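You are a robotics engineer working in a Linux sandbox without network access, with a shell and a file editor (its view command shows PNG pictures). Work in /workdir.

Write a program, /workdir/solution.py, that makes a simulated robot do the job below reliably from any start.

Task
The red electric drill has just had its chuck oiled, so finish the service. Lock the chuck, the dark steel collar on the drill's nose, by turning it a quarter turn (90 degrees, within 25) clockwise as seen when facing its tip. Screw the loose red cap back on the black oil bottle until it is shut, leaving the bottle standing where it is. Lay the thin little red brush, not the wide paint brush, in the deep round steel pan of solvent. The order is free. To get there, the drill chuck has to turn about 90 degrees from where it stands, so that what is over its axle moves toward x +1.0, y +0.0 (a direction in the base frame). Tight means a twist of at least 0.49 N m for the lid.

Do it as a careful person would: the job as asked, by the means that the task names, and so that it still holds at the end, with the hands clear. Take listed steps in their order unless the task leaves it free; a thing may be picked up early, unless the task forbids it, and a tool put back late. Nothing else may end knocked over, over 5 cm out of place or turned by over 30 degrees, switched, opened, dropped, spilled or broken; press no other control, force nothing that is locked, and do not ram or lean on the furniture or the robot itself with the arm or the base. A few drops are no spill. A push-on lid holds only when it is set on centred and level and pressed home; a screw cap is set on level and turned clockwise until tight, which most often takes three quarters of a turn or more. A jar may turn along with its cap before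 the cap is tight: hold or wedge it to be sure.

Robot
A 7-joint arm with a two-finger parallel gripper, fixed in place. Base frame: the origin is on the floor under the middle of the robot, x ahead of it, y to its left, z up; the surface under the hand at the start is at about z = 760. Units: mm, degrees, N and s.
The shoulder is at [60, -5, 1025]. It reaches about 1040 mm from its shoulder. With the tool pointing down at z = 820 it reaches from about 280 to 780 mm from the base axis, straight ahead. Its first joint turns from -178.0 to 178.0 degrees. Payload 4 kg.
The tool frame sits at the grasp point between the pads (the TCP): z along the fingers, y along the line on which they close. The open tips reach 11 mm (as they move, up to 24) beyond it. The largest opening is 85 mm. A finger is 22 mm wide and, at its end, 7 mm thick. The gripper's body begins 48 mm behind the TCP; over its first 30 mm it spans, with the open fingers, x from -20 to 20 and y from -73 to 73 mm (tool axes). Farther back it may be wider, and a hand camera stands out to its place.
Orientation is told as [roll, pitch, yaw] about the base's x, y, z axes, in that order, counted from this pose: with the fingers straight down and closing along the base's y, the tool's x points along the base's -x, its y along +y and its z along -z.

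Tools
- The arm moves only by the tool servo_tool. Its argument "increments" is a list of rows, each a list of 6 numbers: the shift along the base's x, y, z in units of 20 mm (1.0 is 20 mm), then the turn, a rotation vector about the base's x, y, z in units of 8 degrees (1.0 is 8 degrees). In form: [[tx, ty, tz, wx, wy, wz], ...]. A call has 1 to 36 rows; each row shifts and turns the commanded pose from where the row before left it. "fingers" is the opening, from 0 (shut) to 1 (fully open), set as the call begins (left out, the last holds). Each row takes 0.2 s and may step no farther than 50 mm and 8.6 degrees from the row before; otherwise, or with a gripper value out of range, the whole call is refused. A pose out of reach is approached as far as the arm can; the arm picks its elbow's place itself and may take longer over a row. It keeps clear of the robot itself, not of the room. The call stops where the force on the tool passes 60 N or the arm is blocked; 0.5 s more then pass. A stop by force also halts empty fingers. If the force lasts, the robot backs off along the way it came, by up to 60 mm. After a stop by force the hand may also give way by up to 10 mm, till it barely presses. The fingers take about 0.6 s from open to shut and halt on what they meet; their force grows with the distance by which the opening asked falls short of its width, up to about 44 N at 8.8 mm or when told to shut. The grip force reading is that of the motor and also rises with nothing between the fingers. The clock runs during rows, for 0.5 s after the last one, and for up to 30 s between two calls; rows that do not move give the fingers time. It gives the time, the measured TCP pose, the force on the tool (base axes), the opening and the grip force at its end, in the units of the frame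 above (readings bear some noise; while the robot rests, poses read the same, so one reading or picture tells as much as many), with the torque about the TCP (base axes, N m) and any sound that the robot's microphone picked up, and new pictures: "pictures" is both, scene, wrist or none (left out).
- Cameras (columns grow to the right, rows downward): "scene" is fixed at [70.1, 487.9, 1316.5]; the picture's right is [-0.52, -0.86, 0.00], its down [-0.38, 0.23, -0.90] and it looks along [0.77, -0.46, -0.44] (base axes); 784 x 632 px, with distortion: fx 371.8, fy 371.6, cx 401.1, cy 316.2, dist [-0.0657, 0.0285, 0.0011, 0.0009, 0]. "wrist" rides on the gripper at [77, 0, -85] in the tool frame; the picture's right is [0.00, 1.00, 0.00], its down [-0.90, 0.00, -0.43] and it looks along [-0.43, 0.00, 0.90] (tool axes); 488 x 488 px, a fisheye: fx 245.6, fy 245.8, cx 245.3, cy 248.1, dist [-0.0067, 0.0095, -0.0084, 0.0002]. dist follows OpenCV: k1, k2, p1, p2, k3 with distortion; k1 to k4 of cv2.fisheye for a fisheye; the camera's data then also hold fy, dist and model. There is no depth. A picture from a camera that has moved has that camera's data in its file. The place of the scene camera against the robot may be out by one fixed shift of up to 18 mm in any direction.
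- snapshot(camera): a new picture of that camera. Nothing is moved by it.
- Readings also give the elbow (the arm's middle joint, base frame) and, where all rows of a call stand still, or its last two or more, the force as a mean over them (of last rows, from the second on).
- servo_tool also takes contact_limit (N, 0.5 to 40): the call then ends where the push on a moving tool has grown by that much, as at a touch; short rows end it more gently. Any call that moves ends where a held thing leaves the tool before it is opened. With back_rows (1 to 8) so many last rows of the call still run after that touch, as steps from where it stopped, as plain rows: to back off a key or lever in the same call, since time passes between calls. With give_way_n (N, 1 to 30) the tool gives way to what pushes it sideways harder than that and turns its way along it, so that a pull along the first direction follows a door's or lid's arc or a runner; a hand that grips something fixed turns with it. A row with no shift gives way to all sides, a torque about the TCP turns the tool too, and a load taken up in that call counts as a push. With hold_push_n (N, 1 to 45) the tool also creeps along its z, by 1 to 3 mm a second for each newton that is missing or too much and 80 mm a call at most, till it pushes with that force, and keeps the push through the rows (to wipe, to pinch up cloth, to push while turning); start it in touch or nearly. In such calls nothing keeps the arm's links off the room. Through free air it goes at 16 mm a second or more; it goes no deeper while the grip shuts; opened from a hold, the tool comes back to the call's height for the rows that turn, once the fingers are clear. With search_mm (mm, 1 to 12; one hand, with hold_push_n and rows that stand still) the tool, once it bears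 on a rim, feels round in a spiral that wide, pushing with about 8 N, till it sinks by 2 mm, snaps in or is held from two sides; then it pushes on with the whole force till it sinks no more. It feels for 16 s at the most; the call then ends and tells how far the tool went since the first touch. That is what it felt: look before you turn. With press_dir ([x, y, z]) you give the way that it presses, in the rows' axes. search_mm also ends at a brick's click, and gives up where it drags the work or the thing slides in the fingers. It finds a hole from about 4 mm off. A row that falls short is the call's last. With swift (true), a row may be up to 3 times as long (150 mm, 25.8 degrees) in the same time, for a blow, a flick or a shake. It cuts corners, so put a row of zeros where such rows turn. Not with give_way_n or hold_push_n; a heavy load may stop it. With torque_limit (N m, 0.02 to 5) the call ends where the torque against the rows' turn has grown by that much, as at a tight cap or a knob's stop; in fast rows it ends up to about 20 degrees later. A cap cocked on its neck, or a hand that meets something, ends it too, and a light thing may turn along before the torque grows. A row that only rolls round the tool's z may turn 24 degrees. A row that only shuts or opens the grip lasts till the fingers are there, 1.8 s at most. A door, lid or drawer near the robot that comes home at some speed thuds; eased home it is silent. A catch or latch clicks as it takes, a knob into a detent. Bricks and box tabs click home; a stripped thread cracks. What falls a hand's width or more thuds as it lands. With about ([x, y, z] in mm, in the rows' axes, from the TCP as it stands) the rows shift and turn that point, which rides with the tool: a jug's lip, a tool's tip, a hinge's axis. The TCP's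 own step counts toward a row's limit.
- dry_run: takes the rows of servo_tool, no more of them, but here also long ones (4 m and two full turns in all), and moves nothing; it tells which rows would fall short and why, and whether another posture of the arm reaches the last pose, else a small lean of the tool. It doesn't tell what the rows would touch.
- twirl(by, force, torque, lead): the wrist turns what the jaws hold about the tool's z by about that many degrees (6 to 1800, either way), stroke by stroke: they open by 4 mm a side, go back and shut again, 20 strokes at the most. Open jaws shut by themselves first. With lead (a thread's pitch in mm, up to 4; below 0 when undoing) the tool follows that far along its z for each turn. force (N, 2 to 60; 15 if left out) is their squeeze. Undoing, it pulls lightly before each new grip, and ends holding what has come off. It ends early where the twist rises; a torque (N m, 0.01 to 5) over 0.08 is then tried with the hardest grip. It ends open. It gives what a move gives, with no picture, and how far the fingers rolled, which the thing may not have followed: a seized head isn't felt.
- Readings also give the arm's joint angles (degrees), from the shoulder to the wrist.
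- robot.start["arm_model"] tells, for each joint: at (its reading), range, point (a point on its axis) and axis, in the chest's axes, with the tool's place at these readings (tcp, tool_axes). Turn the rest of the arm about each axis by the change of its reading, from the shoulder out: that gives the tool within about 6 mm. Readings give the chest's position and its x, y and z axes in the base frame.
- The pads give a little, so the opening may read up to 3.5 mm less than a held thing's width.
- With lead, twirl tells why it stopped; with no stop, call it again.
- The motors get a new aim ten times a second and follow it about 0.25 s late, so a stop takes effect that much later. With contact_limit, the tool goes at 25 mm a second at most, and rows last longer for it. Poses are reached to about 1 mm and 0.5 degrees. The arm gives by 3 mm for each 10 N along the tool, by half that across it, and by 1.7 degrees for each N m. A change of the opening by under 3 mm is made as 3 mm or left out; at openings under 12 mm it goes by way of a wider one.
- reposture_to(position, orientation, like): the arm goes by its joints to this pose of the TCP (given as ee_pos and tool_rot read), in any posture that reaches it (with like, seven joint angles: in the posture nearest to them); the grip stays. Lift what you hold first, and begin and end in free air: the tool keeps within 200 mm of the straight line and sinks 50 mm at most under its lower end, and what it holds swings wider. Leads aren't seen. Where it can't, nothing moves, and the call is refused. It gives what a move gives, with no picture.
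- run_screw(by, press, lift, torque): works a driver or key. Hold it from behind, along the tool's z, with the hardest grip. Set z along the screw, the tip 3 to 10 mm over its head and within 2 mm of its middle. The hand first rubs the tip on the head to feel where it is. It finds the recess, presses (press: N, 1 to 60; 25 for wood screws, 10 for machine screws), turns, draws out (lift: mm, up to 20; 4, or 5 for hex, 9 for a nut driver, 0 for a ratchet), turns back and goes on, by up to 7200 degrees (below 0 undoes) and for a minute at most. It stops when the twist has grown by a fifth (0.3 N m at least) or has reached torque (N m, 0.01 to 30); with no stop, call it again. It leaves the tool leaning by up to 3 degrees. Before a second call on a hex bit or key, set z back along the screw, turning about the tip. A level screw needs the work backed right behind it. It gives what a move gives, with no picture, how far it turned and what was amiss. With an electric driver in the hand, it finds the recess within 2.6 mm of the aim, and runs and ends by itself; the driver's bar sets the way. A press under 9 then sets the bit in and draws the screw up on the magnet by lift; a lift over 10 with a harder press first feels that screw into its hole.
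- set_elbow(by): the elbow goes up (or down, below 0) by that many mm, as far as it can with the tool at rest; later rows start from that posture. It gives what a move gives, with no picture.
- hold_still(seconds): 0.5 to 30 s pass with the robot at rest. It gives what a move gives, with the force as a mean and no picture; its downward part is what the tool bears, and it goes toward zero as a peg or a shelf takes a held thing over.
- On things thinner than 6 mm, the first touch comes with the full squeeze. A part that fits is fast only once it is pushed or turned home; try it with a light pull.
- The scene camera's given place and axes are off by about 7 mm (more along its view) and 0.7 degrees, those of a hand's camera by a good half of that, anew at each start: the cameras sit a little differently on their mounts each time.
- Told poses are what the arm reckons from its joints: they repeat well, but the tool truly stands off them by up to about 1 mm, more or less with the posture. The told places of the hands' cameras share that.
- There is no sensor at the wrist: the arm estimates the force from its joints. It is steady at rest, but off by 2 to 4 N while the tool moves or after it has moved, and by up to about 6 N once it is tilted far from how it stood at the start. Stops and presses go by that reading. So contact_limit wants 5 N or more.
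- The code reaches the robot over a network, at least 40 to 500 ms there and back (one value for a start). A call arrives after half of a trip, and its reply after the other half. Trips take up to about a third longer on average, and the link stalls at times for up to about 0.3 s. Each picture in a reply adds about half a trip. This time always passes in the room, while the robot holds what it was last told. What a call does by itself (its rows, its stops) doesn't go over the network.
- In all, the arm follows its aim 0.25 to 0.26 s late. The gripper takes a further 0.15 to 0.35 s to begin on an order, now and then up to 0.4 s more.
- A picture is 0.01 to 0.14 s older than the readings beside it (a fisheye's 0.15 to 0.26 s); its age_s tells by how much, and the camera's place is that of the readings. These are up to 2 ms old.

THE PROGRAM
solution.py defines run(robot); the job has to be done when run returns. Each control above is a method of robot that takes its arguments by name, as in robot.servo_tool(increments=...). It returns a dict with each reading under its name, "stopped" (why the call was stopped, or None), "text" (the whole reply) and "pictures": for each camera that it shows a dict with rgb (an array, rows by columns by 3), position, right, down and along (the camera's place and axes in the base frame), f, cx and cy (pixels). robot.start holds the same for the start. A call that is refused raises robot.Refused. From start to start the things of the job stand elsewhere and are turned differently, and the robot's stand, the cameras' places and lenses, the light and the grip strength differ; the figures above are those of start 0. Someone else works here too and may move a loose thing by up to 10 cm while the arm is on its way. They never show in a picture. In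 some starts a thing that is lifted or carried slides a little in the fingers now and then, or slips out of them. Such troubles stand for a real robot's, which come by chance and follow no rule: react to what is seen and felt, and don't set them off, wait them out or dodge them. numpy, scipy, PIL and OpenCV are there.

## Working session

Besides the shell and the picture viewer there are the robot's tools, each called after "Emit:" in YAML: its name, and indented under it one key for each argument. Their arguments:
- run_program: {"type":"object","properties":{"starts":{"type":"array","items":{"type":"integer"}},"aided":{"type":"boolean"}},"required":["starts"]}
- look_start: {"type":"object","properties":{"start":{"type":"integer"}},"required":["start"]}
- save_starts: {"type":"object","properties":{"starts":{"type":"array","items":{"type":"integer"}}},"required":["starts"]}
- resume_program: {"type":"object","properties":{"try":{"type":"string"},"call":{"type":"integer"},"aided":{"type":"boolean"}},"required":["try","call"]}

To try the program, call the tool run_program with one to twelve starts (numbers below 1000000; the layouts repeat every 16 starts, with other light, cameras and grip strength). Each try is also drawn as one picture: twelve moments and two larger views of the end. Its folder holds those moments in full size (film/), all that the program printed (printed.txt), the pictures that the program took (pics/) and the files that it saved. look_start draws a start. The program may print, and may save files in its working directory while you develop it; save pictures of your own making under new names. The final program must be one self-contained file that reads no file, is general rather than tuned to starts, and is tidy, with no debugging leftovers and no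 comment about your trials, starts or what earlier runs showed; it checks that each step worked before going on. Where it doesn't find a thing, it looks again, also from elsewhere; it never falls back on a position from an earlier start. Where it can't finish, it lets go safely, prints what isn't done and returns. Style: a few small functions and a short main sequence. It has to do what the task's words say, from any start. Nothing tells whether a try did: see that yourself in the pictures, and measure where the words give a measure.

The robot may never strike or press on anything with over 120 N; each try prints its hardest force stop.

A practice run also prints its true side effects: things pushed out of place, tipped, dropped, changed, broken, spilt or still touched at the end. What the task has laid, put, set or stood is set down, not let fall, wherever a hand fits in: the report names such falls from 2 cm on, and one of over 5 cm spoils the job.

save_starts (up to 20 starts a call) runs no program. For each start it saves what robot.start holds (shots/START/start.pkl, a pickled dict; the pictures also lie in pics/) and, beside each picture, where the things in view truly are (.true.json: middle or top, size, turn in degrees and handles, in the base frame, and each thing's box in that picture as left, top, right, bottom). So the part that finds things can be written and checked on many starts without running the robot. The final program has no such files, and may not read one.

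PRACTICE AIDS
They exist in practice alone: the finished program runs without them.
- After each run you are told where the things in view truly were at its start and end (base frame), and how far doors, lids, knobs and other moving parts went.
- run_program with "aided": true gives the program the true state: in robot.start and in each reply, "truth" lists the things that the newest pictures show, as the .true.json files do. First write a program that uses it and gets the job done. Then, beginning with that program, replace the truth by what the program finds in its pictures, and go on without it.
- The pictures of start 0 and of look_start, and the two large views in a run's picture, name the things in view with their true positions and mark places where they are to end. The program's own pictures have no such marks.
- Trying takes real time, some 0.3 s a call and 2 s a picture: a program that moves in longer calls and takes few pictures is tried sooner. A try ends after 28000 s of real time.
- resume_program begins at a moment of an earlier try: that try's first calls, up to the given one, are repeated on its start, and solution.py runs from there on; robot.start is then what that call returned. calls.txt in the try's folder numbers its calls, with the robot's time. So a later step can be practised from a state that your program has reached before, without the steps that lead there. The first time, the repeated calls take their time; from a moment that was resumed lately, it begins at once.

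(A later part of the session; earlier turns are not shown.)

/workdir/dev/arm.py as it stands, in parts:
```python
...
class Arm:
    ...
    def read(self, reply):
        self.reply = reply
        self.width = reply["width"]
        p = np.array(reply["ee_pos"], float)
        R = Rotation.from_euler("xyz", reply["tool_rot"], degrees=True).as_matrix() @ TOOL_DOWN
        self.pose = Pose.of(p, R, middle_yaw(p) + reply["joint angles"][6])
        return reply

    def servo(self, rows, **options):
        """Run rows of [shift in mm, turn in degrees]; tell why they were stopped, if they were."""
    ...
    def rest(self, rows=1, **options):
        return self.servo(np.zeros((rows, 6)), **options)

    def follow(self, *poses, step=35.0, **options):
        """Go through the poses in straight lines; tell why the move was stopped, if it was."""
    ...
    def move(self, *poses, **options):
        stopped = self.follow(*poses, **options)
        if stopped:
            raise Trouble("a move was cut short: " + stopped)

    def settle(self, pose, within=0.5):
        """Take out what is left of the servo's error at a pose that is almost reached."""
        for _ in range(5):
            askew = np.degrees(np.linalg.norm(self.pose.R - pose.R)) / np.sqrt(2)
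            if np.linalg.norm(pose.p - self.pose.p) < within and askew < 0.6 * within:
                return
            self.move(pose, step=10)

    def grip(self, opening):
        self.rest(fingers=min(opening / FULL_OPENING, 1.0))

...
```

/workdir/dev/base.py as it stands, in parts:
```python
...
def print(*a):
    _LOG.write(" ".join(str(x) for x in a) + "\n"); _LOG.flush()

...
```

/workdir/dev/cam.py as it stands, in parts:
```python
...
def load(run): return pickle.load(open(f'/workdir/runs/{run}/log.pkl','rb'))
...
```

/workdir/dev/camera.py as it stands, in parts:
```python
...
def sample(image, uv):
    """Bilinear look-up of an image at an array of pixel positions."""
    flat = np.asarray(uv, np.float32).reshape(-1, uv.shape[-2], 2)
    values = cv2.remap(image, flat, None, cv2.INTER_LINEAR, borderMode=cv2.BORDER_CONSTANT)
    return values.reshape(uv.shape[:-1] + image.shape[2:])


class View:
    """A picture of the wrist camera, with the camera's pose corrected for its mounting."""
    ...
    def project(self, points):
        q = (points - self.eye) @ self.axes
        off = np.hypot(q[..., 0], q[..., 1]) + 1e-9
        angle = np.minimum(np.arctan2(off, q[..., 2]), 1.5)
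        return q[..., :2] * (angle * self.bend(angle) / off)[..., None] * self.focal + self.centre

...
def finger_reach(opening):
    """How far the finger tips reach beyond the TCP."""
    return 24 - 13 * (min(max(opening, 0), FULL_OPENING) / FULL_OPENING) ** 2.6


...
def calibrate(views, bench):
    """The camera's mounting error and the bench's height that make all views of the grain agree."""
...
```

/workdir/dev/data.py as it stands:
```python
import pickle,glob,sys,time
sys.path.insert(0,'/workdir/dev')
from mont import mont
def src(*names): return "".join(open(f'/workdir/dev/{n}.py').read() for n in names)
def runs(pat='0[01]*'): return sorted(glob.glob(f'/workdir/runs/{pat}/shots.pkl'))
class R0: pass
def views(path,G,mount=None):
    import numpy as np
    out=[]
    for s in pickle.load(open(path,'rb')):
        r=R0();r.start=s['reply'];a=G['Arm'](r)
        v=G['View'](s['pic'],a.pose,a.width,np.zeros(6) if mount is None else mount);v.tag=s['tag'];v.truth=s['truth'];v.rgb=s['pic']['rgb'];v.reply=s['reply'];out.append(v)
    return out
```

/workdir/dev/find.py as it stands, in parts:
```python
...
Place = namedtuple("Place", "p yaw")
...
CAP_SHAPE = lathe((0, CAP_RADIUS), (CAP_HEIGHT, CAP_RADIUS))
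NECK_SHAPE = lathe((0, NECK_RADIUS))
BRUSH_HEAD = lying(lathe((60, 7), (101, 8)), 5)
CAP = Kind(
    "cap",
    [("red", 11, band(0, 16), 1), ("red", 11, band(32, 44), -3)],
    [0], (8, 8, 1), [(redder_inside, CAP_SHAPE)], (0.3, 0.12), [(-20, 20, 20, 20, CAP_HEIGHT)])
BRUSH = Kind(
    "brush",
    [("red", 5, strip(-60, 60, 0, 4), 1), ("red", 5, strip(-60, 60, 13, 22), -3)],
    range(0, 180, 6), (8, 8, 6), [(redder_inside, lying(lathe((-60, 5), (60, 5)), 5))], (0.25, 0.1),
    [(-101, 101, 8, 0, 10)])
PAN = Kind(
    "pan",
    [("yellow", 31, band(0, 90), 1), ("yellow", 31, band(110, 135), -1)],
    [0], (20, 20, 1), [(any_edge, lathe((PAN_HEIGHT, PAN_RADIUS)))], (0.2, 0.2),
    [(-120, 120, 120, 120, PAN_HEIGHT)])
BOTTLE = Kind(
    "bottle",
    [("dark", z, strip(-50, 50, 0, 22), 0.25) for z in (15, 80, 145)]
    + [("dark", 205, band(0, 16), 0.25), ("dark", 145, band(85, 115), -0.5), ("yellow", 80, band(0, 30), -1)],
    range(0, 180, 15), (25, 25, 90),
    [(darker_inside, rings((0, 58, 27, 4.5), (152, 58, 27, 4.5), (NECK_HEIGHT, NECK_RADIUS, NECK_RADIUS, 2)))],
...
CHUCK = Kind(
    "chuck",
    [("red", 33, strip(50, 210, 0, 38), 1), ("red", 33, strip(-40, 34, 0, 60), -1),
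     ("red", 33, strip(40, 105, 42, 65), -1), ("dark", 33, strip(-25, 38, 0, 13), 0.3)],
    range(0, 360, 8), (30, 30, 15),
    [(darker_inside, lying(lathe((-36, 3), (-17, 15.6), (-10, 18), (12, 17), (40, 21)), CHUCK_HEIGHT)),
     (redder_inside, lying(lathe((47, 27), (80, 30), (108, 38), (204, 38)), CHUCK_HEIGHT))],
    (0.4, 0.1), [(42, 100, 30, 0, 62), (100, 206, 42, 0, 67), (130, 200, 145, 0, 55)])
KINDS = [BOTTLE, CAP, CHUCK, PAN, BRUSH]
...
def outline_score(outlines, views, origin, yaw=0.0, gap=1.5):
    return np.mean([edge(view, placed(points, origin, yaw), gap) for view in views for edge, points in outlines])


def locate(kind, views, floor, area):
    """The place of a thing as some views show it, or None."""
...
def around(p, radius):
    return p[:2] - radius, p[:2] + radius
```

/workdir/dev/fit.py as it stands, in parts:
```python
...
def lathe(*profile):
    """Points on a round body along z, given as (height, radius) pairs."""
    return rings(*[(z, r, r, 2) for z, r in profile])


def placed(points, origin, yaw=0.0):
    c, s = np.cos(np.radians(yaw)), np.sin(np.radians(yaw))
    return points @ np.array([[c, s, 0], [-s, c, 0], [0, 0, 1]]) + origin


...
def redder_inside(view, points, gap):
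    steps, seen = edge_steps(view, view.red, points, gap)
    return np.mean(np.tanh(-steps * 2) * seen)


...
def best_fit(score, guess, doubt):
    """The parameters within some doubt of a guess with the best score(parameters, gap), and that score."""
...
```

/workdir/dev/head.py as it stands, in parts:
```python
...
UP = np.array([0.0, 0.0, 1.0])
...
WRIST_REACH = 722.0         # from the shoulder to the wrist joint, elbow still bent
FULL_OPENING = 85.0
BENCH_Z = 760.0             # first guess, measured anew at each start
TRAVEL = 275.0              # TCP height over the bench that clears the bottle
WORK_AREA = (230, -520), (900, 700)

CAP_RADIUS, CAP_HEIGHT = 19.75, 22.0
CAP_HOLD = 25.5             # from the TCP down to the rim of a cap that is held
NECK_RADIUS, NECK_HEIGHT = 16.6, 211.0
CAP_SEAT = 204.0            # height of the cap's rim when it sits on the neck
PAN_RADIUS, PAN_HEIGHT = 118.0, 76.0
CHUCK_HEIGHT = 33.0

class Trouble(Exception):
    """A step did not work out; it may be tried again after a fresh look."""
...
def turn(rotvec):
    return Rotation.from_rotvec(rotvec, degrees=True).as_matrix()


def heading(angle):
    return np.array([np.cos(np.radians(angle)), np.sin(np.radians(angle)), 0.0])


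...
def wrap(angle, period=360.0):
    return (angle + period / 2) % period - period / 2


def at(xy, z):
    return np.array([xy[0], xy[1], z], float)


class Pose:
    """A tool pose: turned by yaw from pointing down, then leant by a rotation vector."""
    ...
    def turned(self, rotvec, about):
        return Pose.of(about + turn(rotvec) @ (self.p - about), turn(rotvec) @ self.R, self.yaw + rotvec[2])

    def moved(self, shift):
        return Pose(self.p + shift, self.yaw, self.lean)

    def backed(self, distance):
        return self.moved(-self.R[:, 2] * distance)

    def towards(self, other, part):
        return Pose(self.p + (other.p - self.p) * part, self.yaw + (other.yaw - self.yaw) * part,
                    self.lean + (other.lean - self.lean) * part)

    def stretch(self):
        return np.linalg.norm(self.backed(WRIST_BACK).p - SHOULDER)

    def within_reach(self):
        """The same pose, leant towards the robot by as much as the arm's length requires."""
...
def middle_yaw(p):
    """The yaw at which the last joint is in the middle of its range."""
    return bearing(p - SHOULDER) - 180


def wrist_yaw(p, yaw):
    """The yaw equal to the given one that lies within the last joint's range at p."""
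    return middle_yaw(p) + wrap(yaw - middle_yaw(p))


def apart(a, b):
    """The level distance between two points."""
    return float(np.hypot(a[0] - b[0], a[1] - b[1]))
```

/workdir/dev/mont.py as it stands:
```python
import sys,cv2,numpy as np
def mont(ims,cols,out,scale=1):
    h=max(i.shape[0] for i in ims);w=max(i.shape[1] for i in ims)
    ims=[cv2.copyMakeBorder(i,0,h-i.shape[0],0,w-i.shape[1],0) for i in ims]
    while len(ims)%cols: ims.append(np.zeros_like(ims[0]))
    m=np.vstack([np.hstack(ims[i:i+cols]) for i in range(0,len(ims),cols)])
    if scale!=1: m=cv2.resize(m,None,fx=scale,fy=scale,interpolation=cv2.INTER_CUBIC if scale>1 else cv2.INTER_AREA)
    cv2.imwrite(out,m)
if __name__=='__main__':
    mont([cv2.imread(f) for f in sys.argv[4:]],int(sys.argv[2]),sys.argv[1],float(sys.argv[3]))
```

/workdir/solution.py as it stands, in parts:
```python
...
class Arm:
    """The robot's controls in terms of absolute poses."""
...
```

```bash
cd /workdir && sed -i 's/(0.3, 0.12), \[(-20/(0.45, 0.17), [(-20/; s/(0.4, 0.1), \[(42/(0.45, 0.08), [(42/' dev/find.py && cat > dev/bench.py <<'E'
# ---------------------------------------------------------------- the work bench

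def hand_points(opening):
    """Points on the outside of the hand and the wrist, in the tool frame."""
    half = opening / 2
    knuckle = 63 + 10 * opening / FULL_OPENING
    side = [(11, half + 8, finger_reach(opening)), (11, half + 14, -8), (20, half + 33, -32),
            (20, knuckle, -48), (20, knuckle, -78)]
    fingers = [np.linspace(a, b, 4) * [i, j, 1] for a, b in zip(side, side[1:]) for i in (-1, 0, 1) for j in (-1, 1)]
    cameras = [[x, y, z] for x in (-58, -35, 40, 60, 80, 103) for y in (-35, 0, 35) for z in (-66, -105)]
    module = [[87, y, z] for y in (-45, 0, 45) for z in (-123, -150)]
    return np.vstack(fingers + [cameras, module, lathe(*[(z, 45) for z in range(-300, -70, 22)])])


def distance_to(kind, place, points):
    """The least distance between some points and a thing."""
    x, y, z = placed(points - place.p, 0.0, -place.yaw).T
    gaps = []
    for x0, x1, half, corner, top in kind.solids:
        dx, dy = np.abs(x - (x0 + x1) / 2) - (x1 - x0) / 2 + corner, np.abs(y) - half + corner
        level = np.hypot(np.maximum(dx, 0), np.maximum(dy, 0)) + np.minimum(np.maximum(dx, dy), 0) - corner
        gaps.append(np.where((level > 0) & (z > top), np.hypot(level, z - top), np.maximum(level, z - top)))
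    return np.min(gaps)


class Bench:
    """The arm, and what is known about the things before it."""

    def __init__(self, robot):
        self.arm = Arm(robot)
        self.mount, self.floor = None, BENCH_Z
        self.places = {}
        self.taken_at = None
        self.bottle_yaw = None
        self.chuck_angle = 0.0

    def view(self):
        picture = self.arm.picture()
        return View(picture, self.arm.pose, self.arm.width, np.zeros(6) if self.mount is None else self.mount)

    def clearance(self, poses, opening, kinds):
        """The least distance between the hand in some poses and the things of some kinds."""
        hand = hand_points(opening)
        points = np.vstack([pose.p + hand @ pose.R.T for pose in poses])
        return min([distance_to(kind, self.places[kind.name], points) for kind in kinds if kind.name in self.places],
                   default=np.inf)

    def travel(self, goal):
        """Go up, across and down; low where the way keeps well away from the bottle."""
        for height in (LOW_TRAVEL, TRAVEL):
            a, b = (Pose(at(end.p, max(end.p[2], self.floor + height)), end.yaw, end.lean).within_reach()
                    for end in (self.arm.pose, goal))
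            way = [a.towards(b, part) for part in np.linspace(0, 1, 25)]
            wanted = min(100, self.clearance([self.arm.pose, goal], self.arm.width, [BOTTLE]) - 5)
            if BOTTLE.name in self.places and self.clearance(way, self.arm.width, [BOTTLE]) > wanted:
                break
        self.arm.move(a, b, goal.within_reach())

    def survey(self, shift=(0, 0)):
        """Look over the whole bench from several sides and note where the things are."""
        views = []
        for (x, y, z), yaw, lean in SURVEY:
            self.travel(Pose((x + shift[0], y + shift[1], self.floor + z), yaw, lean))
            views.append(self.view())
        if self.mount is None:
            mount, floor, agreeing = calibrate(views, self.floor)
            LOG("calibrated", mount.round(1), round(floor, 1), agreeing)
            if agreeing < 100:
                return
            self.mount, self.floor = mount, floor
        found = {kind.name: locate(kind, views, self.floor, WORK_AREA) for kind in KINDS}
        self.places = {name: place for name, place in found.items() if place}

    def where(self, kind):
        """A thing's last known place; if there is none, search for it, also from other places."""
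        for shift in ((0, 0), (-60, 140), (-40, -140)):
            if kind.name not in self.places:
                self.survey(shift)
        if kind.name not in self.places:
            raise Trouble(f"the {kind.name} is nowhere to be seen")
        return self.places[kind.name]

    def spot(self, kind, views):
        """Find a thing near its last known place in fresh views."""
        place = locate(kind, views, self.floor, around(self.places.pop(kind.name).p, 130))
        if not place:
            raise Trouble(f"the {kind.name} is not where it was")
        self.places[kind.name] = place
        return place

    def look_at(self, kind, vantage):
        """Look at a thing from the pose that vantage gives for its place, until that place holds."""
        place = self.where(kind)
        for _ in range(4):
            self.travel(vantage(place))
            view = self.view()
            expected, place = place, self.spot(kind, [view])
            if apart(place.p, expected.p) < 8:
                return place, view
        raise Trouble(f"the {kind.name} does not stay in one place")

    def roomiest(self, options, opening, kinds):
        """Of some lists of poses, the one with most room on the way down and least strain on the wrist."""
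        def merit(poses):
            way = [pose.moved(UP * rise) for pose in poses for rise in (0, 40, 90, 140)]
            strain = max(abs(pose.yaw - middle_yaw(pose.p)) for pose in poses)
            return (min(self.clearance(way, opening, kinds), 30) - 2 * max(strain - 150, 0)
                    - 0.02 * abs(poses[0].yaw - self.arm.pose.yaw))
        return max(options, key=merit)

    def lower(self, pose, beyond=0.0):
        """Go down to a pose, or a little beyond it, as far as nothing is in the way; tell the height left."""
        for _ in range(2):
            self.arm.follow(pose.moved(-UP * beyond), step=3, contact_limit=6)
            left = self.arm.pose.p[2] - pose.p[2]
            if left < 5:
                break
            self.arm.move(self.arm.pose.moved(UP * 3))
        return left

    def clasp(self, kind, width):
        self.arm.grip(0)
        if abs(self.arm.width - width) > 3:
            raise Trouble(f"the fingers closed to {self.arm.width:.0f} mm and not on the {kind.name}")

    def let_go(self):
        """Set down what is carried where it was taken, open the fingers and back away."""
        arm = self.arm
        if self.taken_at and arm.width > 5:
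            self.travel(self.taken_at.moved(UP * 30))
            self.lower(self.taken_at, beyond=5)
        self.taken_at = None
        arm.grip(arm.width + 14)
        if arm.pose.p[2] < self.floor + TRAVEL:
            arm.follow(arm.pose.backed(50).within_reach())


E
python3 - <<'E'
s=open('/workdir/dev/head.py').read()
s=s.replace('''TRAVEL = 275.0              # TCP height over the bench that clears the bottle
WORK_AREA = (230, -520), (900, 700)
''','''TRAVEL = 275.0              # TCP height over the bench that clears the bottle
LOW_TRAVEL = 130.0          # and one that clears everything else
WORK_AREA = (230, -520), (900, 700)

# Poses for looking over the bench: TCP (its height counted from the bench), yaw and lean.
SURVEY = [((520, 120, 340), -15, (0, 0, 0)), ((480, 30, 340), -90, (25, 0, 0)),
          ((440, 330, 370), -140, (0, 0, 0)), ((460, 100, 380), -175, (0, -22, 0)),
          ((480, -160, 370), -200, (0, 0, 0)), ((520, 220, 340), -270, (-20, 0, 0))]
''')
open('/workdir/dev/head.py','w').write(s)
E
cat > /tmp/v.py <<'E'
import sys,json; sys.path.insert(0,'/workdir/dev')
from data import *
exec(src('head','arm','camera','fit','find','bench'))
def chuck_pose(place, pitch, roll):
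    axis = heading(place.yaw); centre = place.p + UP*CHUCK_HEIGHT + axis*1
    return Pose(centre, wrist_yaw(centre, place.yaw+180), np.cross(UP,axis)*pitch).backed(10).turned(axis*roll, centre)
for s in range(16):
    T={}
    for f in glob.glob(f'/workdir/shots/{s}/pics/*.true.json'):
        J=json.load(open(f))
        for t in (J if isinstance(J,list) else J.get('things',[])): T[t['name']]=t
    if "motor oil bottle" not in T or "drill chuck" not in T: print(s,'missing',list(T)[:3]); continue
    b=Place(at(T["motor oil bottle"]['centre'],760),T["motor oil bottle"]['yaw']);c=Place(at(T["drill chuck"]['centre'],760),90)
    print(s,b.p[:2],b.yaw,c.p[:2])
    for pitch in (0,5,10):
        out=[]
        for roll in range(-40,41,10):
            q=chuck_pose(c,pitch,roll);P=np.vstack([w.p+hand_points(50)@w.R.T for w in (q,q.backed(50),q.backed(100))])
            d=distance_to(BOTTLE,b,P);out.append("%3.0f%s"%(d,'*' if q.stretch()>722 else ' '))
        if pitch==0 and min(float(o[:3]) for o in out)>30: break
        print('   ',pitch,' '.join(out))
for pitch in (0,5,10,15):
    print(pitch,[(round(distance_to(CHUCK,c,q.p+hand_points(50)@q.R.T)),round((q.p+hand_points(50)@q.R.T)[:,2].min()-760)) for q in [chuck_pose(c,pitch,r) for r in range(-40,41,10)]])
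E
python3 /tmp/v.py
```

```text
0 [647. 230.] 16.0 [650. 381.]
1 [615. 203.] -27.0 [650. 381.]
2 [570. 171.] -112.0 [600. 331.]
3 [602. 206.] 85.0 [650. 331.]
    0   8    8    8    8   10   13*  21*  32*  44*
    5  15   16   15   16   17   19*  27*  38*  50*
    10  22   23   23   23   24   26*  34*  44*  55*
4 [638. 149.] -73.0 [700. 331.]
5 [627. 270.] -10.0 [600. 381.]
    0  20   18   18   18   19   18   18*  21*  23*
    5  27   25   27   25   26   26*  25*  28*  31*
    10  35   32   34   32   33   33*  33*  35*  38*
6 [562. 226.] -71.0 [650. 331.]
    0  -9  -12   -2   17   31   37*  45*  56*  61*
    5  -1   -2    4   20   36   41*  49*  59*  61*
    10   4    9   13   26   40   46*  54*  59*  61*
7 [664. 208.] -174.0 [600. 381.]
8 [640. 196.] 160.0 [650. 381.]
9 [622. 201.] -99.0 [700. 431.]
10 [568. 171.] -133.0 [600. 331.]
11 [569. 182.] 168.0 [600. 381.]
12 [595. 318.] 150.0 [600. 431.]
    0  11    8    8   11    8   11*  19*  26*  33*
    5  16   15   16   17   15   18*  25*  33*  40*
    10  23   23   22   24   22*  25*  32*  40*  48*
13 [611. 219.] 30.0 [650. 381.]
14 [604. 220.] 67.0 [650. 331.]
    0  -4   -6   -6   -4   -5    0*   6*  16*  29*
    5   4    1    4    3    1    7*  13*  23*  35*
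    10  11    8   10   10    9   14*  20*  29*  40*
15 [647. 182.] 169.0 [700. 381.]
0 [(25, 4), (30, 7), (29, 12), (29, 17), (30, 22), (29, 17), (29, 12), (30, 7), (25, 4)]
5 [(17, 3), (23, 6), (22, 11), (26, 16), (29, 21), (26, 16), (22, 11), (23, 6), (17, 3)]
10 [(10, 2), (15, 6), (13, 10), (16, 15), (23, 21), (16, 15), (13, 10), (15, 6), (10, 2)]
15 [(2, 2), (6, 5), (7, 9), (6, 14), (13, 20), (6, 14), (7, 9), (6, 5), (2, 2)]
```

```bash
cd /workdir && cat dev/e5.py; grep -n "def line" -A8 dev/base.py; cat runs/007_start17/printed.txt | cut -c1-220 | head -50
```

```text
def tilt(th): return Rot.from_euler("y", th, degrees=True).as_matrix() @ down(-90)
def ch(tag, r):
    T = {t["name"]: t for t in r.get("truth", [])}
    c = T.get("drill chuck")
    print("#", tag, r["ee_pos"], r["tool_rot"], "F", r["contact_force"], "T", r["torque"], "w", r["width"], c and (c["centre"], c["now"]), r["stopped"])
def run(robot):
    a = Arm(robot)
    a.take(robot.reposture_to(position=[480, 280, 1100], orientation=[0, 0, -90], like=[30, 20, 0, 70, 0, 90, 60]), "rep")
    r = a.still(1, pictures="wrist")
    T = {t["name"]: t for t in r["truth"]}
    c = np.array(T["drill chuck"]["centre"]) + [0, 2, 0]
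    def at(th, back): return c - tilt(th)[:, 2] * back
    a.go([480, c[1], 1000], tilt(-35), fingers=0.62)
    for k in range(2):
        a.go(at(-35, 70), tilt(-35))
        a.go(at(-35, 10), tilt(-35), step=12)
        ch("at", a.go(at(-35, 10), tilt(-35), pictures="wrist"))
        ch("shut", a.still(1, fingers=0, pictures="wrist"))
        for j in range(3):
            r = a.take(robot.servo_tool(increments=[[0, 0, 0, 0, 5 / 8, 0]] * 3, about=list(c - a.p), pictures="wrist")); ch("turn", r)
        ch("open", a.still(1, fingers=0.62, pictures="wrist"))
        a.go(at(10, 45), tilt(10))
    a.go([480, c[1], 1000], tilt(-20))
    b = T["small grease brush"]; p = T["parts wash pan"]["centre"]; x, y, _ = b["centre"]
    yaw = -((-b["yaw"]) % 180)
    a.go([x, y, 900], down(yaw), fingers=0.4)
    a.go([x, y, 800], down(yaw))
    ch("touch", a.go([x, y, 770], down(yaw), step=3, contact_limit=6))
    z = a.p[2]
    a.go([x, y, z + 3], down(yaw))
    ch("shut", a.still(1, fingers=0, pictures="wrist"))
    r = a.go([x, y, 900], down(yaw), pictures="wrist"); show(r, "brush"); ch("lift", r)
    a.go([x, y, 1050], down(yaw))
    a.go([p[0], p[1], 1050], down(-90))
    a.go([p[0], p[1], 900], down(-90), pictures="wrist")
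    a.go([p[0], p[1], 810], down(-90))
    r = a.go([p[0], p[1], 770], down(-90), step=3, contact_limit=6, pictures="both"); ch("in", r); show(r, "brush", "pan")
    a.go(a.p + [0, 0, 1], down(-90))
    a.still(1, fingers=0.35)
    r = a.go([p[0], p[1], 900], down(-90), pictures="wrist"); show(r, "brush", "pan")
    a.save()
61:def line(tag, r, cmd=None):
62-    T = {t["name"]: t for t in r.get("truth", [])}
63-    b, l = T.get("motor oil bottle"), T.get("lid")
64-    s = "%s t%.0f z%.1f yaw%.1f" % (tag, r["time_s"], r["ee_pos"][2], r["tool_rot"][2])
65-    if cmd is not None: s += " lag%.1f" % ((r["tool_rot"][2] - cmd + 180) % 360 - 180)
66-    s += " F%s Tz%.2f w%.1f g%.0f" % (r["contact_force"], r["torque"][2], r["width"], r["gripper_force"])
67-    if b and l: s += " B%s %d rel%d" % ([int(v) for v in b["centre"][:2]], b["yaw"], (l["yaw"] - b["yaw"]) % 360)
68-    if r["stopped"]: s += " STOP " + r["stopped"][:45]
69-    print("#", s)
```

```bash
cd /workdir && cat dev/e4.py | cut -c1-200; ls runs/007_start17; cut -c1-200 runs/007_start17/calls.txt | tail -25; cut -c1-170 runs/007_start49/printed.txt | head -30
```

```text
import os
def run(robot):
    a = Arm(robot)
    rng = np.random.default_rng(int.from_bytes(os.urandom(4), "big"))
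    N = int(rng.choice([18, 25, 32])); sp = int(rng.choice([4, 12, 23]))
    a.take(robot.reposture_to(position=[480, 280, 1100], orientation=[0, 0, -90], like=[30, 20, 0, 70, 0, 90, 60]), "rep")
    r = a.still(1, pictures="wrist")
    T = {t["name"]: t for t in r["truth"]}
    c, b = T["lid"]["centre"], T["motor oil bottle"]["centre"]
    print("# N", N, "sp", sp, "bottle yaw", T["motor oil bottle"]["yaw"])
    a.go([c[0], c[1], 1000], down(-10), fingers=0.8)
    a.go([c[0], c[1], 820], down(-10))
    a.go([c[0], c[1], 785], down(-10), step=10)
    a.go([c[0], c[1], 785], down(-10))
    a.still(1, fingers=0)
    a.go([c[0], c[1], 1030], down(-10))
    y0 = np.degrees(np.arctan2(b[1], b[0] - 60)) - 12
    a.go([b[0], b[1], 1030], down(y0))
    a.go([b[0], b[1], 1012], down(y0), step=10)
    a.go([b[0], b[1], 1012], down(y0), step=10)
    line("set", a.still(8, hold_push_n=10, pictures="wrist"))
    line("run", robot.servo_tool(increments=[[0, 0, 0, 0, 0, -1.5]] * 18, hold_push_n=10, pictures="wrist"))
    for i in range(3):
        n = round(36 / sp)
        line("t", robot.servo_tool(increments=[[0] * 6] * 3 + [[0, 0, 0, 0, 0, -sp / 8]] * n, hold_push_n=N, pictures="wrist"))
calls.txt
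film
film.png
log.txt
pics
printed.txt
solution.py
1 11.2 s reposture_to
2 12.3 s servo_tool
3 15.7 s servo_tool
4 17.4 s servo_tool
5 19.1 s servo_tool
6 20.3 s servo_tool
7 22.5 s servo_tool
8 25.4 s servo_tool
9 28.3 s servo_tool
10 30.4 s servo_tool
11 31.5 s servo_tool
12 34.1 s servo_tool
13 40.8 s servo_tool
14 44.3 s servo_tool
15 47.9 s servo_tool
16 51.4 s servo_tool
```

```bash
cd /workdir && grep -h "^#" runs/007_start{17,33,49}/{log,printed}.txt | cut -c1-190; head -c 1200 runs/007_start17/log.txt; echo; grep -rhi "STOP" runs/00[3-6]*/log.txt runs/00[3-6]*/printed.txt | cut -c1-260 | sort | uniq | head -12
```

```text
# N 18 sp 4 bottle yaw -27.0
# set t34 z992.1 yaw7.9 F[-1.0, -1.4, 8.9] Tz0.21 w38.8 g42 B[615, 203] -28 rel316
# run t41 z989.6 yaw152.3 F[-0.4, 0.1, 9.4] Tz0.11 w38.8 g41 B[615, 202] -28 rel101
# t t44 z989.0 yaw116.9 F[-1.1, -0.9, 18.0] Tz0.46 w38.8 g41 B[616, 203] -30 rel68
# t t48 z989.0 yaw80.8 F[-0.1, -1.9, 17.5] Tz0.35 w38.8 g41 B[616, 201] -61 rel63
# t t51 z988.9 yaw44.7 F[0.7, -1.0, 15.6] Tz0.37 w38.8 g41 B[616, 202] -95 rel61
# N 32 sp 23 bottle yaw -27.0
# set t31 z1007.6 yaw7.7 F[-2.8, 0.2, 9.8] Tz-0.04 w38.8 g33 B[615, 203] -27 rel315
# run t37 z990.3 yaw151.8 F[0.1, 0.5, 9.5] Tz-0.07 w38.8 g33 B[616, 204] -31 rel104
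# t t40 z989.6 yaw105.8 F[-7.6, -0.6, 32.6] Tz-0.06 w38.8 g33 B[616, 204] -31 rel58
# t t42 z988.3 yaw60.0 F[-0.1, 0.1, 28.9] Tz0.00 w38.8 g33 B[619, 205] -40 rel22
# t t45 z985.0 yaw14.3 F[-1.3, 0.3, 30.9] Tz0.38 w39.2 g33 B[620, 205] -79 rel20
# N 18 sp 23 bottle yaw -27.0
# set t27 z992.6 yaw8.3 F[-2.8, -1.4, 11.0] Tz0.12 w38.9 g38 B[615, 203] -27 rel315
# run t34 z990.7 yaw152.6 F[-3.1, -0.9, 8.8] Tz0.11 w39.2 g38 B[615, 203] -28 rel101
# t t36 z990.1 yaw107.0 F[-0.2, -2.0, 18.3] Tz0.17 w39.2 g38 B[617, 202] -38 rel65
# t t39 z989.8 yaw60.9 F[-1.3, -1.9, 18.7] Tz0.29 w38.9 g38 B[617, 203] -80 rel62
# t t42 z989.3 yaw15.2 F[-1.1, 0.0, 21.2] Tz0.31 w38.9 g38 B[617, 203] -123 rel61
start t 0.0 p [338.2, -165.0, 1181.7] r [0.0, -0.1, 0.1] F [0.0, 0.0, 0.0] T [0.0, 0.0, 0.0] w 85.1 0.0 q7 -148.6 stop None
rep t 11.2 p [479.9, 279.9, 1100.2] r [0.0, -0.2, -90.1] F [0.7, -1.7, 1.3] T [0.22, -0.06, 0.05] w 85.1 0.0 q7 55.1 stop None
still t 12.3 p [480.1, 279.8, 1099.9] r [0.0, -0.2, -90.1] F [0.7, -1.6, 1.4] T [0.2, -0.05, 0.05] w 85.1 0.0 q7 55.1 stop None
# N 18 sp 4 bottle yaw -27.0
go t 15.7 p [419.4, 380.7, 999.5] r [0.0, 0.0, -9.7] F [1.4, -0.7, 1.4] T [0.1, 0.18, 0.19] w 68.0 0.1 q7 114.9 stop None
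go t 17.4 p [420.2, 380.0, 820.9] r [0.0, 0.1, -9.9] F [0.5, -0.2, 1.1] T [0.09, -0.04, 0.2] w 68.4 0.2 q7 111.3 stop None
go t 19.1 p [420.3, 379.3, 784.6] r [0.0, 0.1, -10.4] F [0.6, -0.4, 1.6] T [0.03, 0.0, 0.1] w 68.0 0.0 q7 109.8 stop None
go t 20.3 p [419.6, 380.2, 784.3] r [0.0, 0.1, -9.9] F [1.1, -0.4, 1.4] T [0.04, 0.06, 0.09] w 68.0 0.1 q7 110.1 stop None
still t 22.5 p [419.8, 380.0, 784.4] r [0.0, 0.1, -9.9] F [1.1, -0.4, 1.3] T [0.06, 0.07, 0.08] w 38.8 41.6 q7 110.1 stop None
go t 25.4 p [420.6, 380.3, 1029.1] r [0.0, 0.1, -9.9] F [0.9, -0.5, 1.4] T [0.02, 0.05, 0.07] w 38.8 41.5 q7 115.5 stop None
go t 28.3 p [613.5, 203.5, 1030.9] r [0.1, -0.4, 8
      > stopped in row 10: the torque grew by the amount asked; the commanded pose is now the measured one
      > stopped in row 4: the torque grew by the amount asked; the commanded pose is now the measured one
      > stopped in row 6: the torque grew by the amount asked; the commanded pose is now the measured one
      > stopped in row 7: the force on the tool changed by as much as was asked; the commanded pose now lies on the row's line, as far along as the tool got
      > stopped in row 7: the torque grew by the amount asked; the commanded pose is now the measured one
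back t 112.0 p [615.0, 202.4, 990.6] r [0.2, 0.1, 120.0] F [1.9, -0.7, 1.4] T [0.07, 0.19, -0.05] w 51.7 0.0 q7 -63.4 stop None
back t 113.0 p [615.0, 202.5, 988.7] r [0.3, 0.1, 119.9] F [0.5, -0.4, 2.6] T [0.17, 0.12, 0.01] w 51.7 0.0 q7 -63.4 stop None
back t 129.6 p [614.6, 202.4, 990.1] r [0.2, -0.1, 119.9] F [0.4, 0.1, 0.3] T [-0.05, -0.15, 0.02] w 51.7 0.0 q7 -63.9 stop None
back t 130.8 p [615.0, 202.6, 990.3] r [-0.3, 0.4, 119.8] F [0.8, 0.0, -1.2] T [0.08, 0.02, 0.03] w 51.7 0.1 q7 -63.9 stop None
back t 151.4 p [612.8, 203.8, 961.2] r [-0.3, 0.7, 119.1] F [2.0, 0.7, -1.7] T [-0.02, 0.38, 0.12] w 51.1 0.1 q7 -64.8 stop None
back t 152.4 p [614.5, 203.2, 989.6] r [0.1, -0.2, 119.9] F [-0.5, -0.1, -0.3] T [0.04, -0.17, -0.04] w 51.1 0.1 q7 -64.8 stop None
back t 50.5 p [613.7, 203.8, 981.4] r [0.0, -0.1, 119.9] F [1.0, 0.3, 0.4] T [-0.04, 0.09, 0.14] w 50.7 0.0 q7 -61.2 stop None
```

```bash
cd /workdir && df -h . | tail -1 && ls runs/010_start0/pics | head -5 && cat > dev/tasks.py <<'E'
# ---------------------------------------------------------------- the cap

def over(bench, place, height, yaw, back=30.0):
    """A pose above a place, drawn back so that the fingers do not hide it."""
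    return Pose(at(place.p, bench.floor + height) + heading(yaw) * back, yaw)


def inspect_bottle(bench, yaw=None):
    """The bottle's place, and the middle of the cap's rim if the cap is on it."""
    def vantage(place):
        return over(bench, place, TRAVEL + 15, middle_yaw(place.p) - 135 if yaw is None else yaw)

    place, view = bench.look_at(BOTTLE, vantage)
    top = at(place.p, bench.floor + CAP_SEAT + CAP_HEIGHT)
    redness = np.median(sample(view.red, view.project(lathe((0, 6), (0, 12)) + top)))
    LOG("redness", round(float(redness), 2))
    return place, redness > 0.35


def find_neck(bench):
    """The middle of the bottle's mouth, measured from four sides."""
    place, views = bench.where(BOTTLE), []
    for roll in (-135, -45, 45, 135):
        bench.travel(over(bench, place, TRAVEL, middle_yaw(place.p) + roll))
        views.append(bench.view())
    place = bench.spot(BOTTLE, views)
    neck, score = best_fit(lambda q, gap: outline_score([(any_edge, NECK_SHAPE)], views, q, gap=gap),
                           place.p + UP * NECK_HEIGHT, (3, 3, 4))
    LOG("neck", neck.round(1), round(score, 2))
    if score < 0.25 or apart(neck, place.p) > 4:
        raise Trouble("the bottle's mouth is not seen clearly")
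    return neck


def take_cap(bench):
    """Grip the cap twice, a quarter turn apart, which centres it under the wrist."""
    arm, opening = bench.arm, 62

    def grips(place):
        p = place.p + UP * CAP_HOLD
        options = [[Pose(p, middle_yaw(p) + roll), Pose(p, middle_yaw(p) + roll + 90)] for roll in range(-150, 61, 15)]
        return bench.roomiest(options, opening, [BOTTLE, CHUCK, PAN, BRUSH])

    arm.grip(opening)
    place, _ = bench.look_at(CAP, lambda place: grips(place)[0].backed(75))
    first, second = grips(place)
    bench.travel(first.backed(30))
    if bench.lower(first) > 3:
        raise Trouble("something is in the way of the cap")
    arm.settle(first)
    bench.clasp(CAP, 2 * CAP_RADIUS)
    arm.grip(opening)
    arm.move(second)
    arm.settle(second, within=0.3)
    bench.clasp(CAP, 2 * CAP_RADIUS)
    bench.taken_at = second


def cap_in_hand(view):
    """How far the held cap's rim lies along the tool's x and z, and its tilt between the pads."""
    def score(q, gap):
        points = (CAP_SHAPE * [1, 1, -1]) @ turn([0, q[2], 0]).T + [q[0], 0, q[1]]
        return redder_inside(view, view.tool.p + points @ view.tool.R.T, gap)

    fit, quality = best_fit(score, (0, CAP_HOLD, 0), (10, 10, 20))
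    LOG("in hand", fit.round(1), round(quality, 2))
    return fit


def seat_cap(bench, neck):
    """Set the held cap on the neck, feeling round for it if it meets the rim."""
    arm = bench.arm
    yaw = middle_yaw(neck) + 150
    bench.travel(over(bench, bench.where(BOTTLE), TRAVEL, yaw))
    view = bench.view()
    cap_in_hand(view)
    if apart(bench.spot(BOTTLE, [view]).p, neck) > 5:
        neck = find_neck(bench)
    for shift in [np.zeros(3)] + [heading(angle) * radius for radius in (1.3, 2.6) for angle in range(0, 360, 60)]:
        seated = Pose(at(neck + shift, bench.floor + CAP_SEAT + CAP_HOLD), yaw)
        arm.move(seated.backed(26))
        arm.settle(seated.backed(26), within=0.3)
        left = bench.lower(seated, beyond=4)
        LOG("seat", shift.round(1), round(left, 1))
        if left < 8:
            bench.taken_at = None
            return
        arm.move(arm.pose.backed(8))
    raise Trouble("the cap does not go onto the neck")


def grip_cap(bench, neck, roll):
    arm = bench.arm
    pose = Pose(at(neck, bench.floor + CAP_SEAT + CAP_HOLD - 1), middle_yaw(neck) + roll)
    arm.grip(58)
    bench.travel(pose.backed(45))
    if bench.lower(pose) > 4:
        raise Trouble("something is in the way of the cap")
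    arm.settle(pose)
    bench.clasp(CAP, 2 * CAP_RADIUS)


def screw(arm, angle, push, torque):
    """Turn clockwise while pressing the bottle to the bench; tell whether the torque was reached."""
    count = int(angle / 8) + 1
    arm.rest(5, hold_push_n=push)
    stopped = arm.servo([[0, 0, 0, 0, 0, -angle / count]] * count, hold_push_n=push, torque_limit=torque)
    LOG("screw", angle, push, torque, stopped)
    if stopped and "torque" not in stopped:
        raise Trouble("screwing was cut short: " + stopped)
    if not stopped:
        arm.move(arm.pose.backed(0.3 * push))
    return bool(stopped)


def release_cap(bench):
    """Let go of the cap on the bottle, and turn the bottle back if it has turned along."""
    arm = bench.arm
    for _ in range(3):
        bench.let_go()
        place, capped = inspect_bottle(bench, arm.pose.yaw)
        if not capped:
            raise Trouble("the cap is not on the bottle")
        turned = wrap(place.yaw - bench.bottle_yaw, 180)
        LOG("bottle turned", round(turned, 1))
        if abs(turned) < 8:
            return place.p
        grip_cap(bench, place.p, turned / 2 + 60)
        arm.move(arm.pose.turned(UP * -turned, arm.pose.p))
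    raise Trouble("the bottle does not turn back")


def shut_bottle(bench):
    arm = bench.arm
    place, capped = inspect_bottle(bench)
    if bench.bottle_yaw is None:
        bench.bottle_yaw = place.yaw
    if capped:
        grip_cap(bench, place.p, 150)
    else:
        neck = find_neck(bench)
        take_cap(bench)
        cap_in_hand(bench.view())
        seat_cap(bench, neck)
    for _ in range(4):
        snug = screw(arm, 300, 20, 0.3)
        neck = release_cap(bench)
        if snug:
            break
        grip_cap(bench, neck, 150)
    for _ in range(8):
        grip_cap(bench, neck, 0)
        tight = screw(arm, 28, 26, 0.62)
        neck = release_cap(bench)
        if tight:
            return
    raise Trouble("the cap does not get tight")


# ---------------------------------------------------------------- the chuck

def chuck_pose(place, pitch, roll):
    """A grip on the chuck, leant towards the drill's body by pitch and rolled round its axle."""
    axle = heading(place.yaw)
    middle = place.p + UP * CHUCK_HEIGHT + axle * 4
    upright = Pose(middle, wrist_yaw(middle, place.yaw + 180), np.cross(UP, axle) * pitch)
    return upright.backed(10).turned(axle * roll, middle)


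def plan_stroke(bench, place):
    """The pitch, first roll and sweep of a long stroke that is within reach and clear of the bottle."""
    def merit(stroke):
        pitch, first, sweep = stroke
        poses = [chuck_pose(place, pitch, first + sweep * part) for part in (0, 0.25, 0.5, 0.75, 1)]
        way = [poses[2].backed(back).moved(UP * rise) for back, rise in ((60, 0), (130, 0), (130, 60))]
        room = bench.clearance(poses + way, CHUCK_OPENING, [BOTTLE, CHUCK, PAN])
        overreach = max(max(pose.stretch() for pose in poses + way[:1]) - WRIST_REACH, 0)
        return min(room, 18) - 5 * overreach + 0.2 * sweep - 0.1 * pitch - 0.01 * abs(first + sweep / 2)

    return max([(pitch, first, sweep) for pitch in (0, 4, 8, 11) for sweep in (45, 30, 18)
                for first in range(-35, 36 - sweep, 5)], key=merit)


def lock_chuck(bench):
    arm = bench.arm

    def vantage(place):
        pitch, first, sweep = plan_stroke(bench, place)
        return chuck_pose(place, pitch, first + sweep / 2).backed(130)

    arm.grip(CHUCK_OPENING)
    place, _ = bench.look_at(CHUCK, vantage)
    pitch, first, sweep = plan_stroke(bench, place)
    LOG("stroke", pitch, first, sweep)
    roll = first + sweep / 2

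    def roll_to(goal, **options):
        rolls = np.linspace(roll, goal, int(abs(goal - roll) / 5) + 2)[1:]
        arm.move(*[chuck_pose(place, pitch, angle) for angle in rolls], **options)
        return goal

    arm.move(chuck_pose(place, pitch, roll).backed(45))
    if bench.lower(chuck_pose(place, pitch, roll)) > 3:
        raise Trouble("something is in the way of the chuck")
    while bench.chuck_angle < 85:
        roll = roll_to(first)
        arm.settle(chuck_pose(place, pitch, roll))
        bench.clasp(CHUCK, 36)
        gripped = arm.pose.R
        try:
            roll = roll_to(first + min(sweep, 90 - bench.chuck_angle), torque_limit=0.6)
        finally:
            bench.chuck_angle += Rotation.from_matrix(arm.pose.R @ gripped.T).as_rotvec(degrees=True) @ heading(place.yaw)
        LOG("chuck", round(bench.chuck_angle, 1))
        arm.grip(CHUCK_OPENING)
    roll_to(first + sweep / 2)
    arm.move(vantage(place).within_reach())
    if apart(bench.spot(CHUCK, [bench.view()]).p, place.p) > 10:
        raise Trouble("the drill has shifted")


# ---------------------------------------------------------------- the brush

def pan_grip(bench, pan):
    """The pose over the middle of the pan's floor that leaves the hand most room."""
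    p = pan.p + UP * 28
    options = [[Pose(p, middle_yaw(p) + roll)] for roll in range(-150, 151, 30)]
    return bench.roomiest(options, 30, [BOTTLE, CHUCK])[0]


def inspect_pan(bench):
    return bench.look_at(PAN, lambda pan: over(bench, pan, 150, pan_grip(bench, pan).yaw, back=40))


def brush_in_pan(bench):
    pan, view = inspect_pan(bench)
    return locate(BRUSH, [view], bench.floor + 5, around(pan.p, 50)) is not None


def take_brush(bench):
    """Pinch the handle near the middle of the brush, with the finger tips just off the bench."""
    arm, opening = bench.arm, 32

    def grip(place):
        p = place.p + UP * finger_reach(opening)
        options = [[Pose(p, wrist_yaw(p, place.yaw + flip))] for flip in (0, 180)]
        return bench.roomiest(options, opening, [BOTTLE, CHUCK, PAN, CAP])[0]

    arm.grip(opening)
    place, view = bench.look_at(BRUSH, lambda place: grip(place).backed(110))
    head = max((place.yaw, place.yaw + 180), key=lambda yaw: outline_score([(any_edge, BRUSH_HEAD)], [view], place.p, yaw))
    pose = grip(Place(place.p + heading(head) * 20, head))
    LOG("brush grip", pose.p.round(1), round(head), round(bench.clearance([pose], opening, [BOTTLE, CHUCK, PAN, CAP])))
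    bench.travel(pose.backed(20))
    arm.settle(pose.backed(20))
    if bench.lower(pose, beyond=8) > 5:
        raise Trouble("something is in the way of the brush")
    arm.move(arm.pose.backed(2.5))
    bench.clasp(BRUSH, 10)
    bench.taken_at = arm.pose


def soak_brush(bench):
    arm = bench.arm
    if brush_in_pan(bench):
        return
    take_brush(bench)
    pan, _ = inspect_pan(bench)
    pose = pan_grip(bench, pan)
    bench.travel(pose.backed(35))
    if bench.lower(pose, beyond=8) > 10:
        raise Trouble("the brush does not get down to the pan's floor")
    bench.taken_at = None
    arm.move(arm.pose.backed(1.5))
    bench.let_go()
    if not brush_in_pan(bench):
        raise Trouble("the brush is not in the pan")


# ---------------------------------------------------------------- the job

def attempt(bench, step, tries=4):
    """Try a step until it has worked, with a fresh look over the bench after each trouble."""
    for _ in range(tries):
        try:
            step(bench)
            return True
        except (Trouble, bench.arm.robot.Refused) as trouble:
            print(f"{step.__name__}: {trouble}")
            LOG("TROUBLE", trouble)
            recover(bench)
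    return False


def recover(bench):
    bench.places = {name: place for name, place in bench.places.items() if name != CAP.name}
    try:
        bench.let_go()
        bench.survey()
    except (Trouble, bench.arm.robot.Refused) as trouble:
        print(f"backing off: {trouble}")


def run(robot):
    bench = Bench(robot)
    bench.arm.read(robot.reposture_to(position=[520, 120, 1100], orientation=[0, 0, -15],
                                      like=[15, 25, 0, 65, 0, 90, 150]))
    jobs = {"the bottle is not shut": shut_bottle, "the chuck is not locked": lock_chuck,
            "the brush is not in the pan": soak_brush}
    undone = [lack for lack, step in jobs.items() if not attempt(bench, step)]
    print("Not done: " + "; ".join(undone) if undone else "The service is finished.")
E
sed -i 's/^CHUCK_HEIGHT = 33.0/CHUCK_HEIGHT = 33.0\nCHUCK_OPENING = 52.0/' dev/head.py
cat > dev/debug.py <<'E'


import pickle, time, traceback
_S = dict(t=0.0, f=None, meta=[], truth={})
def LOG(*a):
    _S["f"].write("%6.1f %s\n" % (_S["t"], " ".join(str(x) for x in a))); _S["f"].flush()
class _Spy:
    def __init__(self, robot): self._r = robot; self.start = robot.start; self.Refused = robot.Refused; self.n = 0; self.last = None
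    def __getattr__(self, name):
        def call(**k):
            self.n += 1
            r = getattr(self._r, name)(**k)
            for t in r.get("truth", []) or []: _S["truth"][t["name"]] = t
            if name == "snapshot":
                pic = r["pictures"][k["camera"]]
                _S["meta"].append(dict(n=self.n, pic={a: b for a, b in pic.items() if a != "rgb"}, jpg=cv2.imencode(".png", pic["rgb"])[1], reply=self.last, truth=dict(_S["truth"])))
                T = {t["name"]: t for t in r.get("truth", []) or []}
                LOG("  [%d] pic %d" % (self.n, len(_S["meta"]) - 1), *["%s%s/%s" % (n.split()[-1], [int(c) for c in T[n]["centre"]], T[n].get("yaw", T[n].get("now"))) for n in ("motor oil bottle", "lid", "drill chuck", "small grease brush", "parts wash pan") if n in T])
                return r
            self.last = {a: b for a, b in r.items() if a not in ("pictures", "truth")}
            _S["t"] = r["time_s"]
            o = {a: (round(b, 2) if isinstance(b, float) else b) for a, b in k.items() if a != "increments"}
            extra = r["text"].split("sound")[1][:60].replace("\n", " ") if "sound" in r["text"] else ""
            LOG("  [%d]" % self.n, len(k.get("increments", [])), o or "", "p", r["ee_pos"], r["tool_rot"], "F", r["contact_force"], "Tz", r["torque"][2], "w", r["width"], "g", r["gripper_force"], "j7", r["joint angles"][6], (r["stopped"] or "")[:70], extra)
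            return r
        return call
_run = run
def run(robot):
    _S["f"] = open("log.txt", "w")
    try:
        _run(_Spy(robot))
    except Exception:
        LOG(traceback.format_exc()); raise
    finally:
        pickle.dump(_S["meta"], open("meta.pkl", "wb"))
E
cat > dev/build.sh <<'E'
#!/bin/bash
# build.sh [final]
cd /workdir/dev
cat head.py arm.py camera.py fit.py find.py bench.py tasks.py > /tmp/all.py
if [ "$1" = final ]; then grep -v '^\s*LOG(' /tmp/all.py > ../solution.py; else cat /tmp/all.py debug.py $EXTRA > ../solution.py; fi
python3 -m py_compile ../solution.py && wc -l ../solution.py
E
chmod +x dev/build.sh; dev/build.sh; python3 -m pyflakes solution.py
```

```text
/dev/vda        252G  1.9G   80G   3% /
000_scene.json
000_scene.png
000_wrist.json
000_wrist.png
005_wrist.json
971 ../solution.py
python3.13: No module named pyflakes
```

Emit:
run_program:
  starts: [1,14]
  aided: true

```text
start 1: the program ran to its end; ended at 717 s after 394 calls; force stops 0; side effects: motor oil was pushed out of place; picture: runs/011_start1/film.png
truly, at the start (base frame, mm): drill chuck middle [650.0, 381.0, 793.0], turned to -0.0 degrees (shut 0.0, open 360.0); motor oil bottle middle [615.0, 203.0, 871.0], turned -27.0 degrees; small grease brush middle [403.0, 273.0, 765.0], turned -178.0 degrees; parts wash pan middle [587.0, -175.0, 798.0], turned -27.0 degrees; lid middle [420.0, 380.0, 771.0], turned -90.0 degrees
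truly, at the end (base frame, mm): drill chuck middle [649.0, 380.0, 793.0], turned to -91.3 degrees (shut 0.0, open 360.0); motor oil bottle middle [646.0, 210.0, 871.0], turned 153.0 degrees; parts wash pan middle [587.0, -175.0, 798.0], turned -27.0 degrees; selector wheel middle [928.0, -30.0, 807.0], turned to 0.0 degrees (shut -36.0, open 36.0); lever roller middle [917.0, 10.0, 811.0], turned to 0.1 degrees (shut 0.0, open 360.0); gear selector middle [933.0, -28.0, 788.0], turned -70.0 degrees; wire brush middle [844.0, -514.0, 775.0], turned 68.0 degrees; roller lever middle [931.0, 17.0, 814.0], turned to 0.1 degrees (shut 0.0, open 18.0); domed hub cap middle [983.0, -346.0, 798.0], turned -90.0 degrees; lid middle [646.0, 210.0, 976.0], turned 166.0 degrees; flywheel side crankcase middle [961.0, -284.0, 789.0], turned -90.0 degrees
truly, parts that move: drill chuck turns from 0 (shut) to 360 (open) degrees: -0 at the start, -91.6 to -0 on the way, -91.3 at the end; drill trigger slides from 0 (shut) to 6 (open) mm: -0 at the start, -0 to -0 on the way, -0 at the end; roller lever turns from 0 (shut) to 18 (open) degrees: 0.1 at the start, 0.1 to 0.1 on the way, 0.1 at the end; selector wheel turns from -36 (shut) to 36 (open) degrees: 0 at the start, 0 to 0 on the way, 0 at the end; lever roller turns from 0 (shut) to 360 (open) degrees: 0.1 at the start, 0.1 to 0.1 on the way, 0.1 at the end
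shut_bottle: the bottle does not stay in one place
shut_bottle: the cap is not on the bottle
shut_bottle: the bottle is not where it was
shut_bottle: the bottle does not turn back
Not done: the bottle is not shut

start 14: the program ran to its end; ended at 576 s after 367 calls; force stops 0; side effects: none; picture: runs/011_start14/film.png
truly, at the start (base frame, mm): drill chuck middle [650.0, 331.0, 793.0], turned to -0.0 degrees (shut 0.0, open 360.0); motor oil bottle middle [604.0, 220.0, 871.0], turned 67.0 degrees; small grease brush middle [413.0, -117.0, 765.0], turned -49.0 degrees; parts wash pan middle [644.0, -38.0, 798.0], turned -159.0 degrees
truly, at the end (base frame, mm): drill chuck middle [650.0, 330.0, 793.0], turned to -91.0 degrees (shut 0.0, open 360.0); motor oil bottle middle [604.0, 220.0, 871.0], turned 67.0 degrees; parts wash pan middle [644.0, -38.0, 798.0], turned -159.0 degrees; lever roller middle [917.0, -40.0, 811.0], turned to 0.1 degrees (shut 0.0, open 360.0); roller lever middle [931.0, -33.0, 814.0], turned to 0.1 degrees (shut 0.0, open 18.0); selector wheel middle [928.0, -80.0, 807.0], turned to 0.0 degrees (shut -36.0, open 36.0); gear selector middle [933.0, -78.0, 788.0], turned -70.0 degrees; lid middle [415.0, 331.0, 771.0], turned -88.0 degrees
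truly, parts that move: drill chuck turns from 0 (shut) to 360 (open) degrees: -0 at the start, -91 to -0 on the way, -91 at the end; drill trigger slides from 0 (shut) to 6 (open) mm: -0 at the start, -0 to -0 on the way, -0 at the end; roller lever turns from 0 (shut) to 18 (open) degrees: 0.1 at the start, 0.1 to 0.1 on the way, 0.1 at the end; selector wheel turns from -36 (shut) to 36 (open) degrees: 0 at the start, 0 to 0 on the way, 0 at the end; lever roller turns from 0 (shut) to 360 (open) degrees: 0.1 at the start, 0.1 to 0.1 on the way, 0.1 at the end
shut_bottle: the bottle is not where it was
shut_bottle: the bottle is not where it was
shut_bottle: the bottle is not where it was
shut_bottle: the bottle is not where it was
soak_brush: the pan is not where it was
Not done: the bottle is not shut
```

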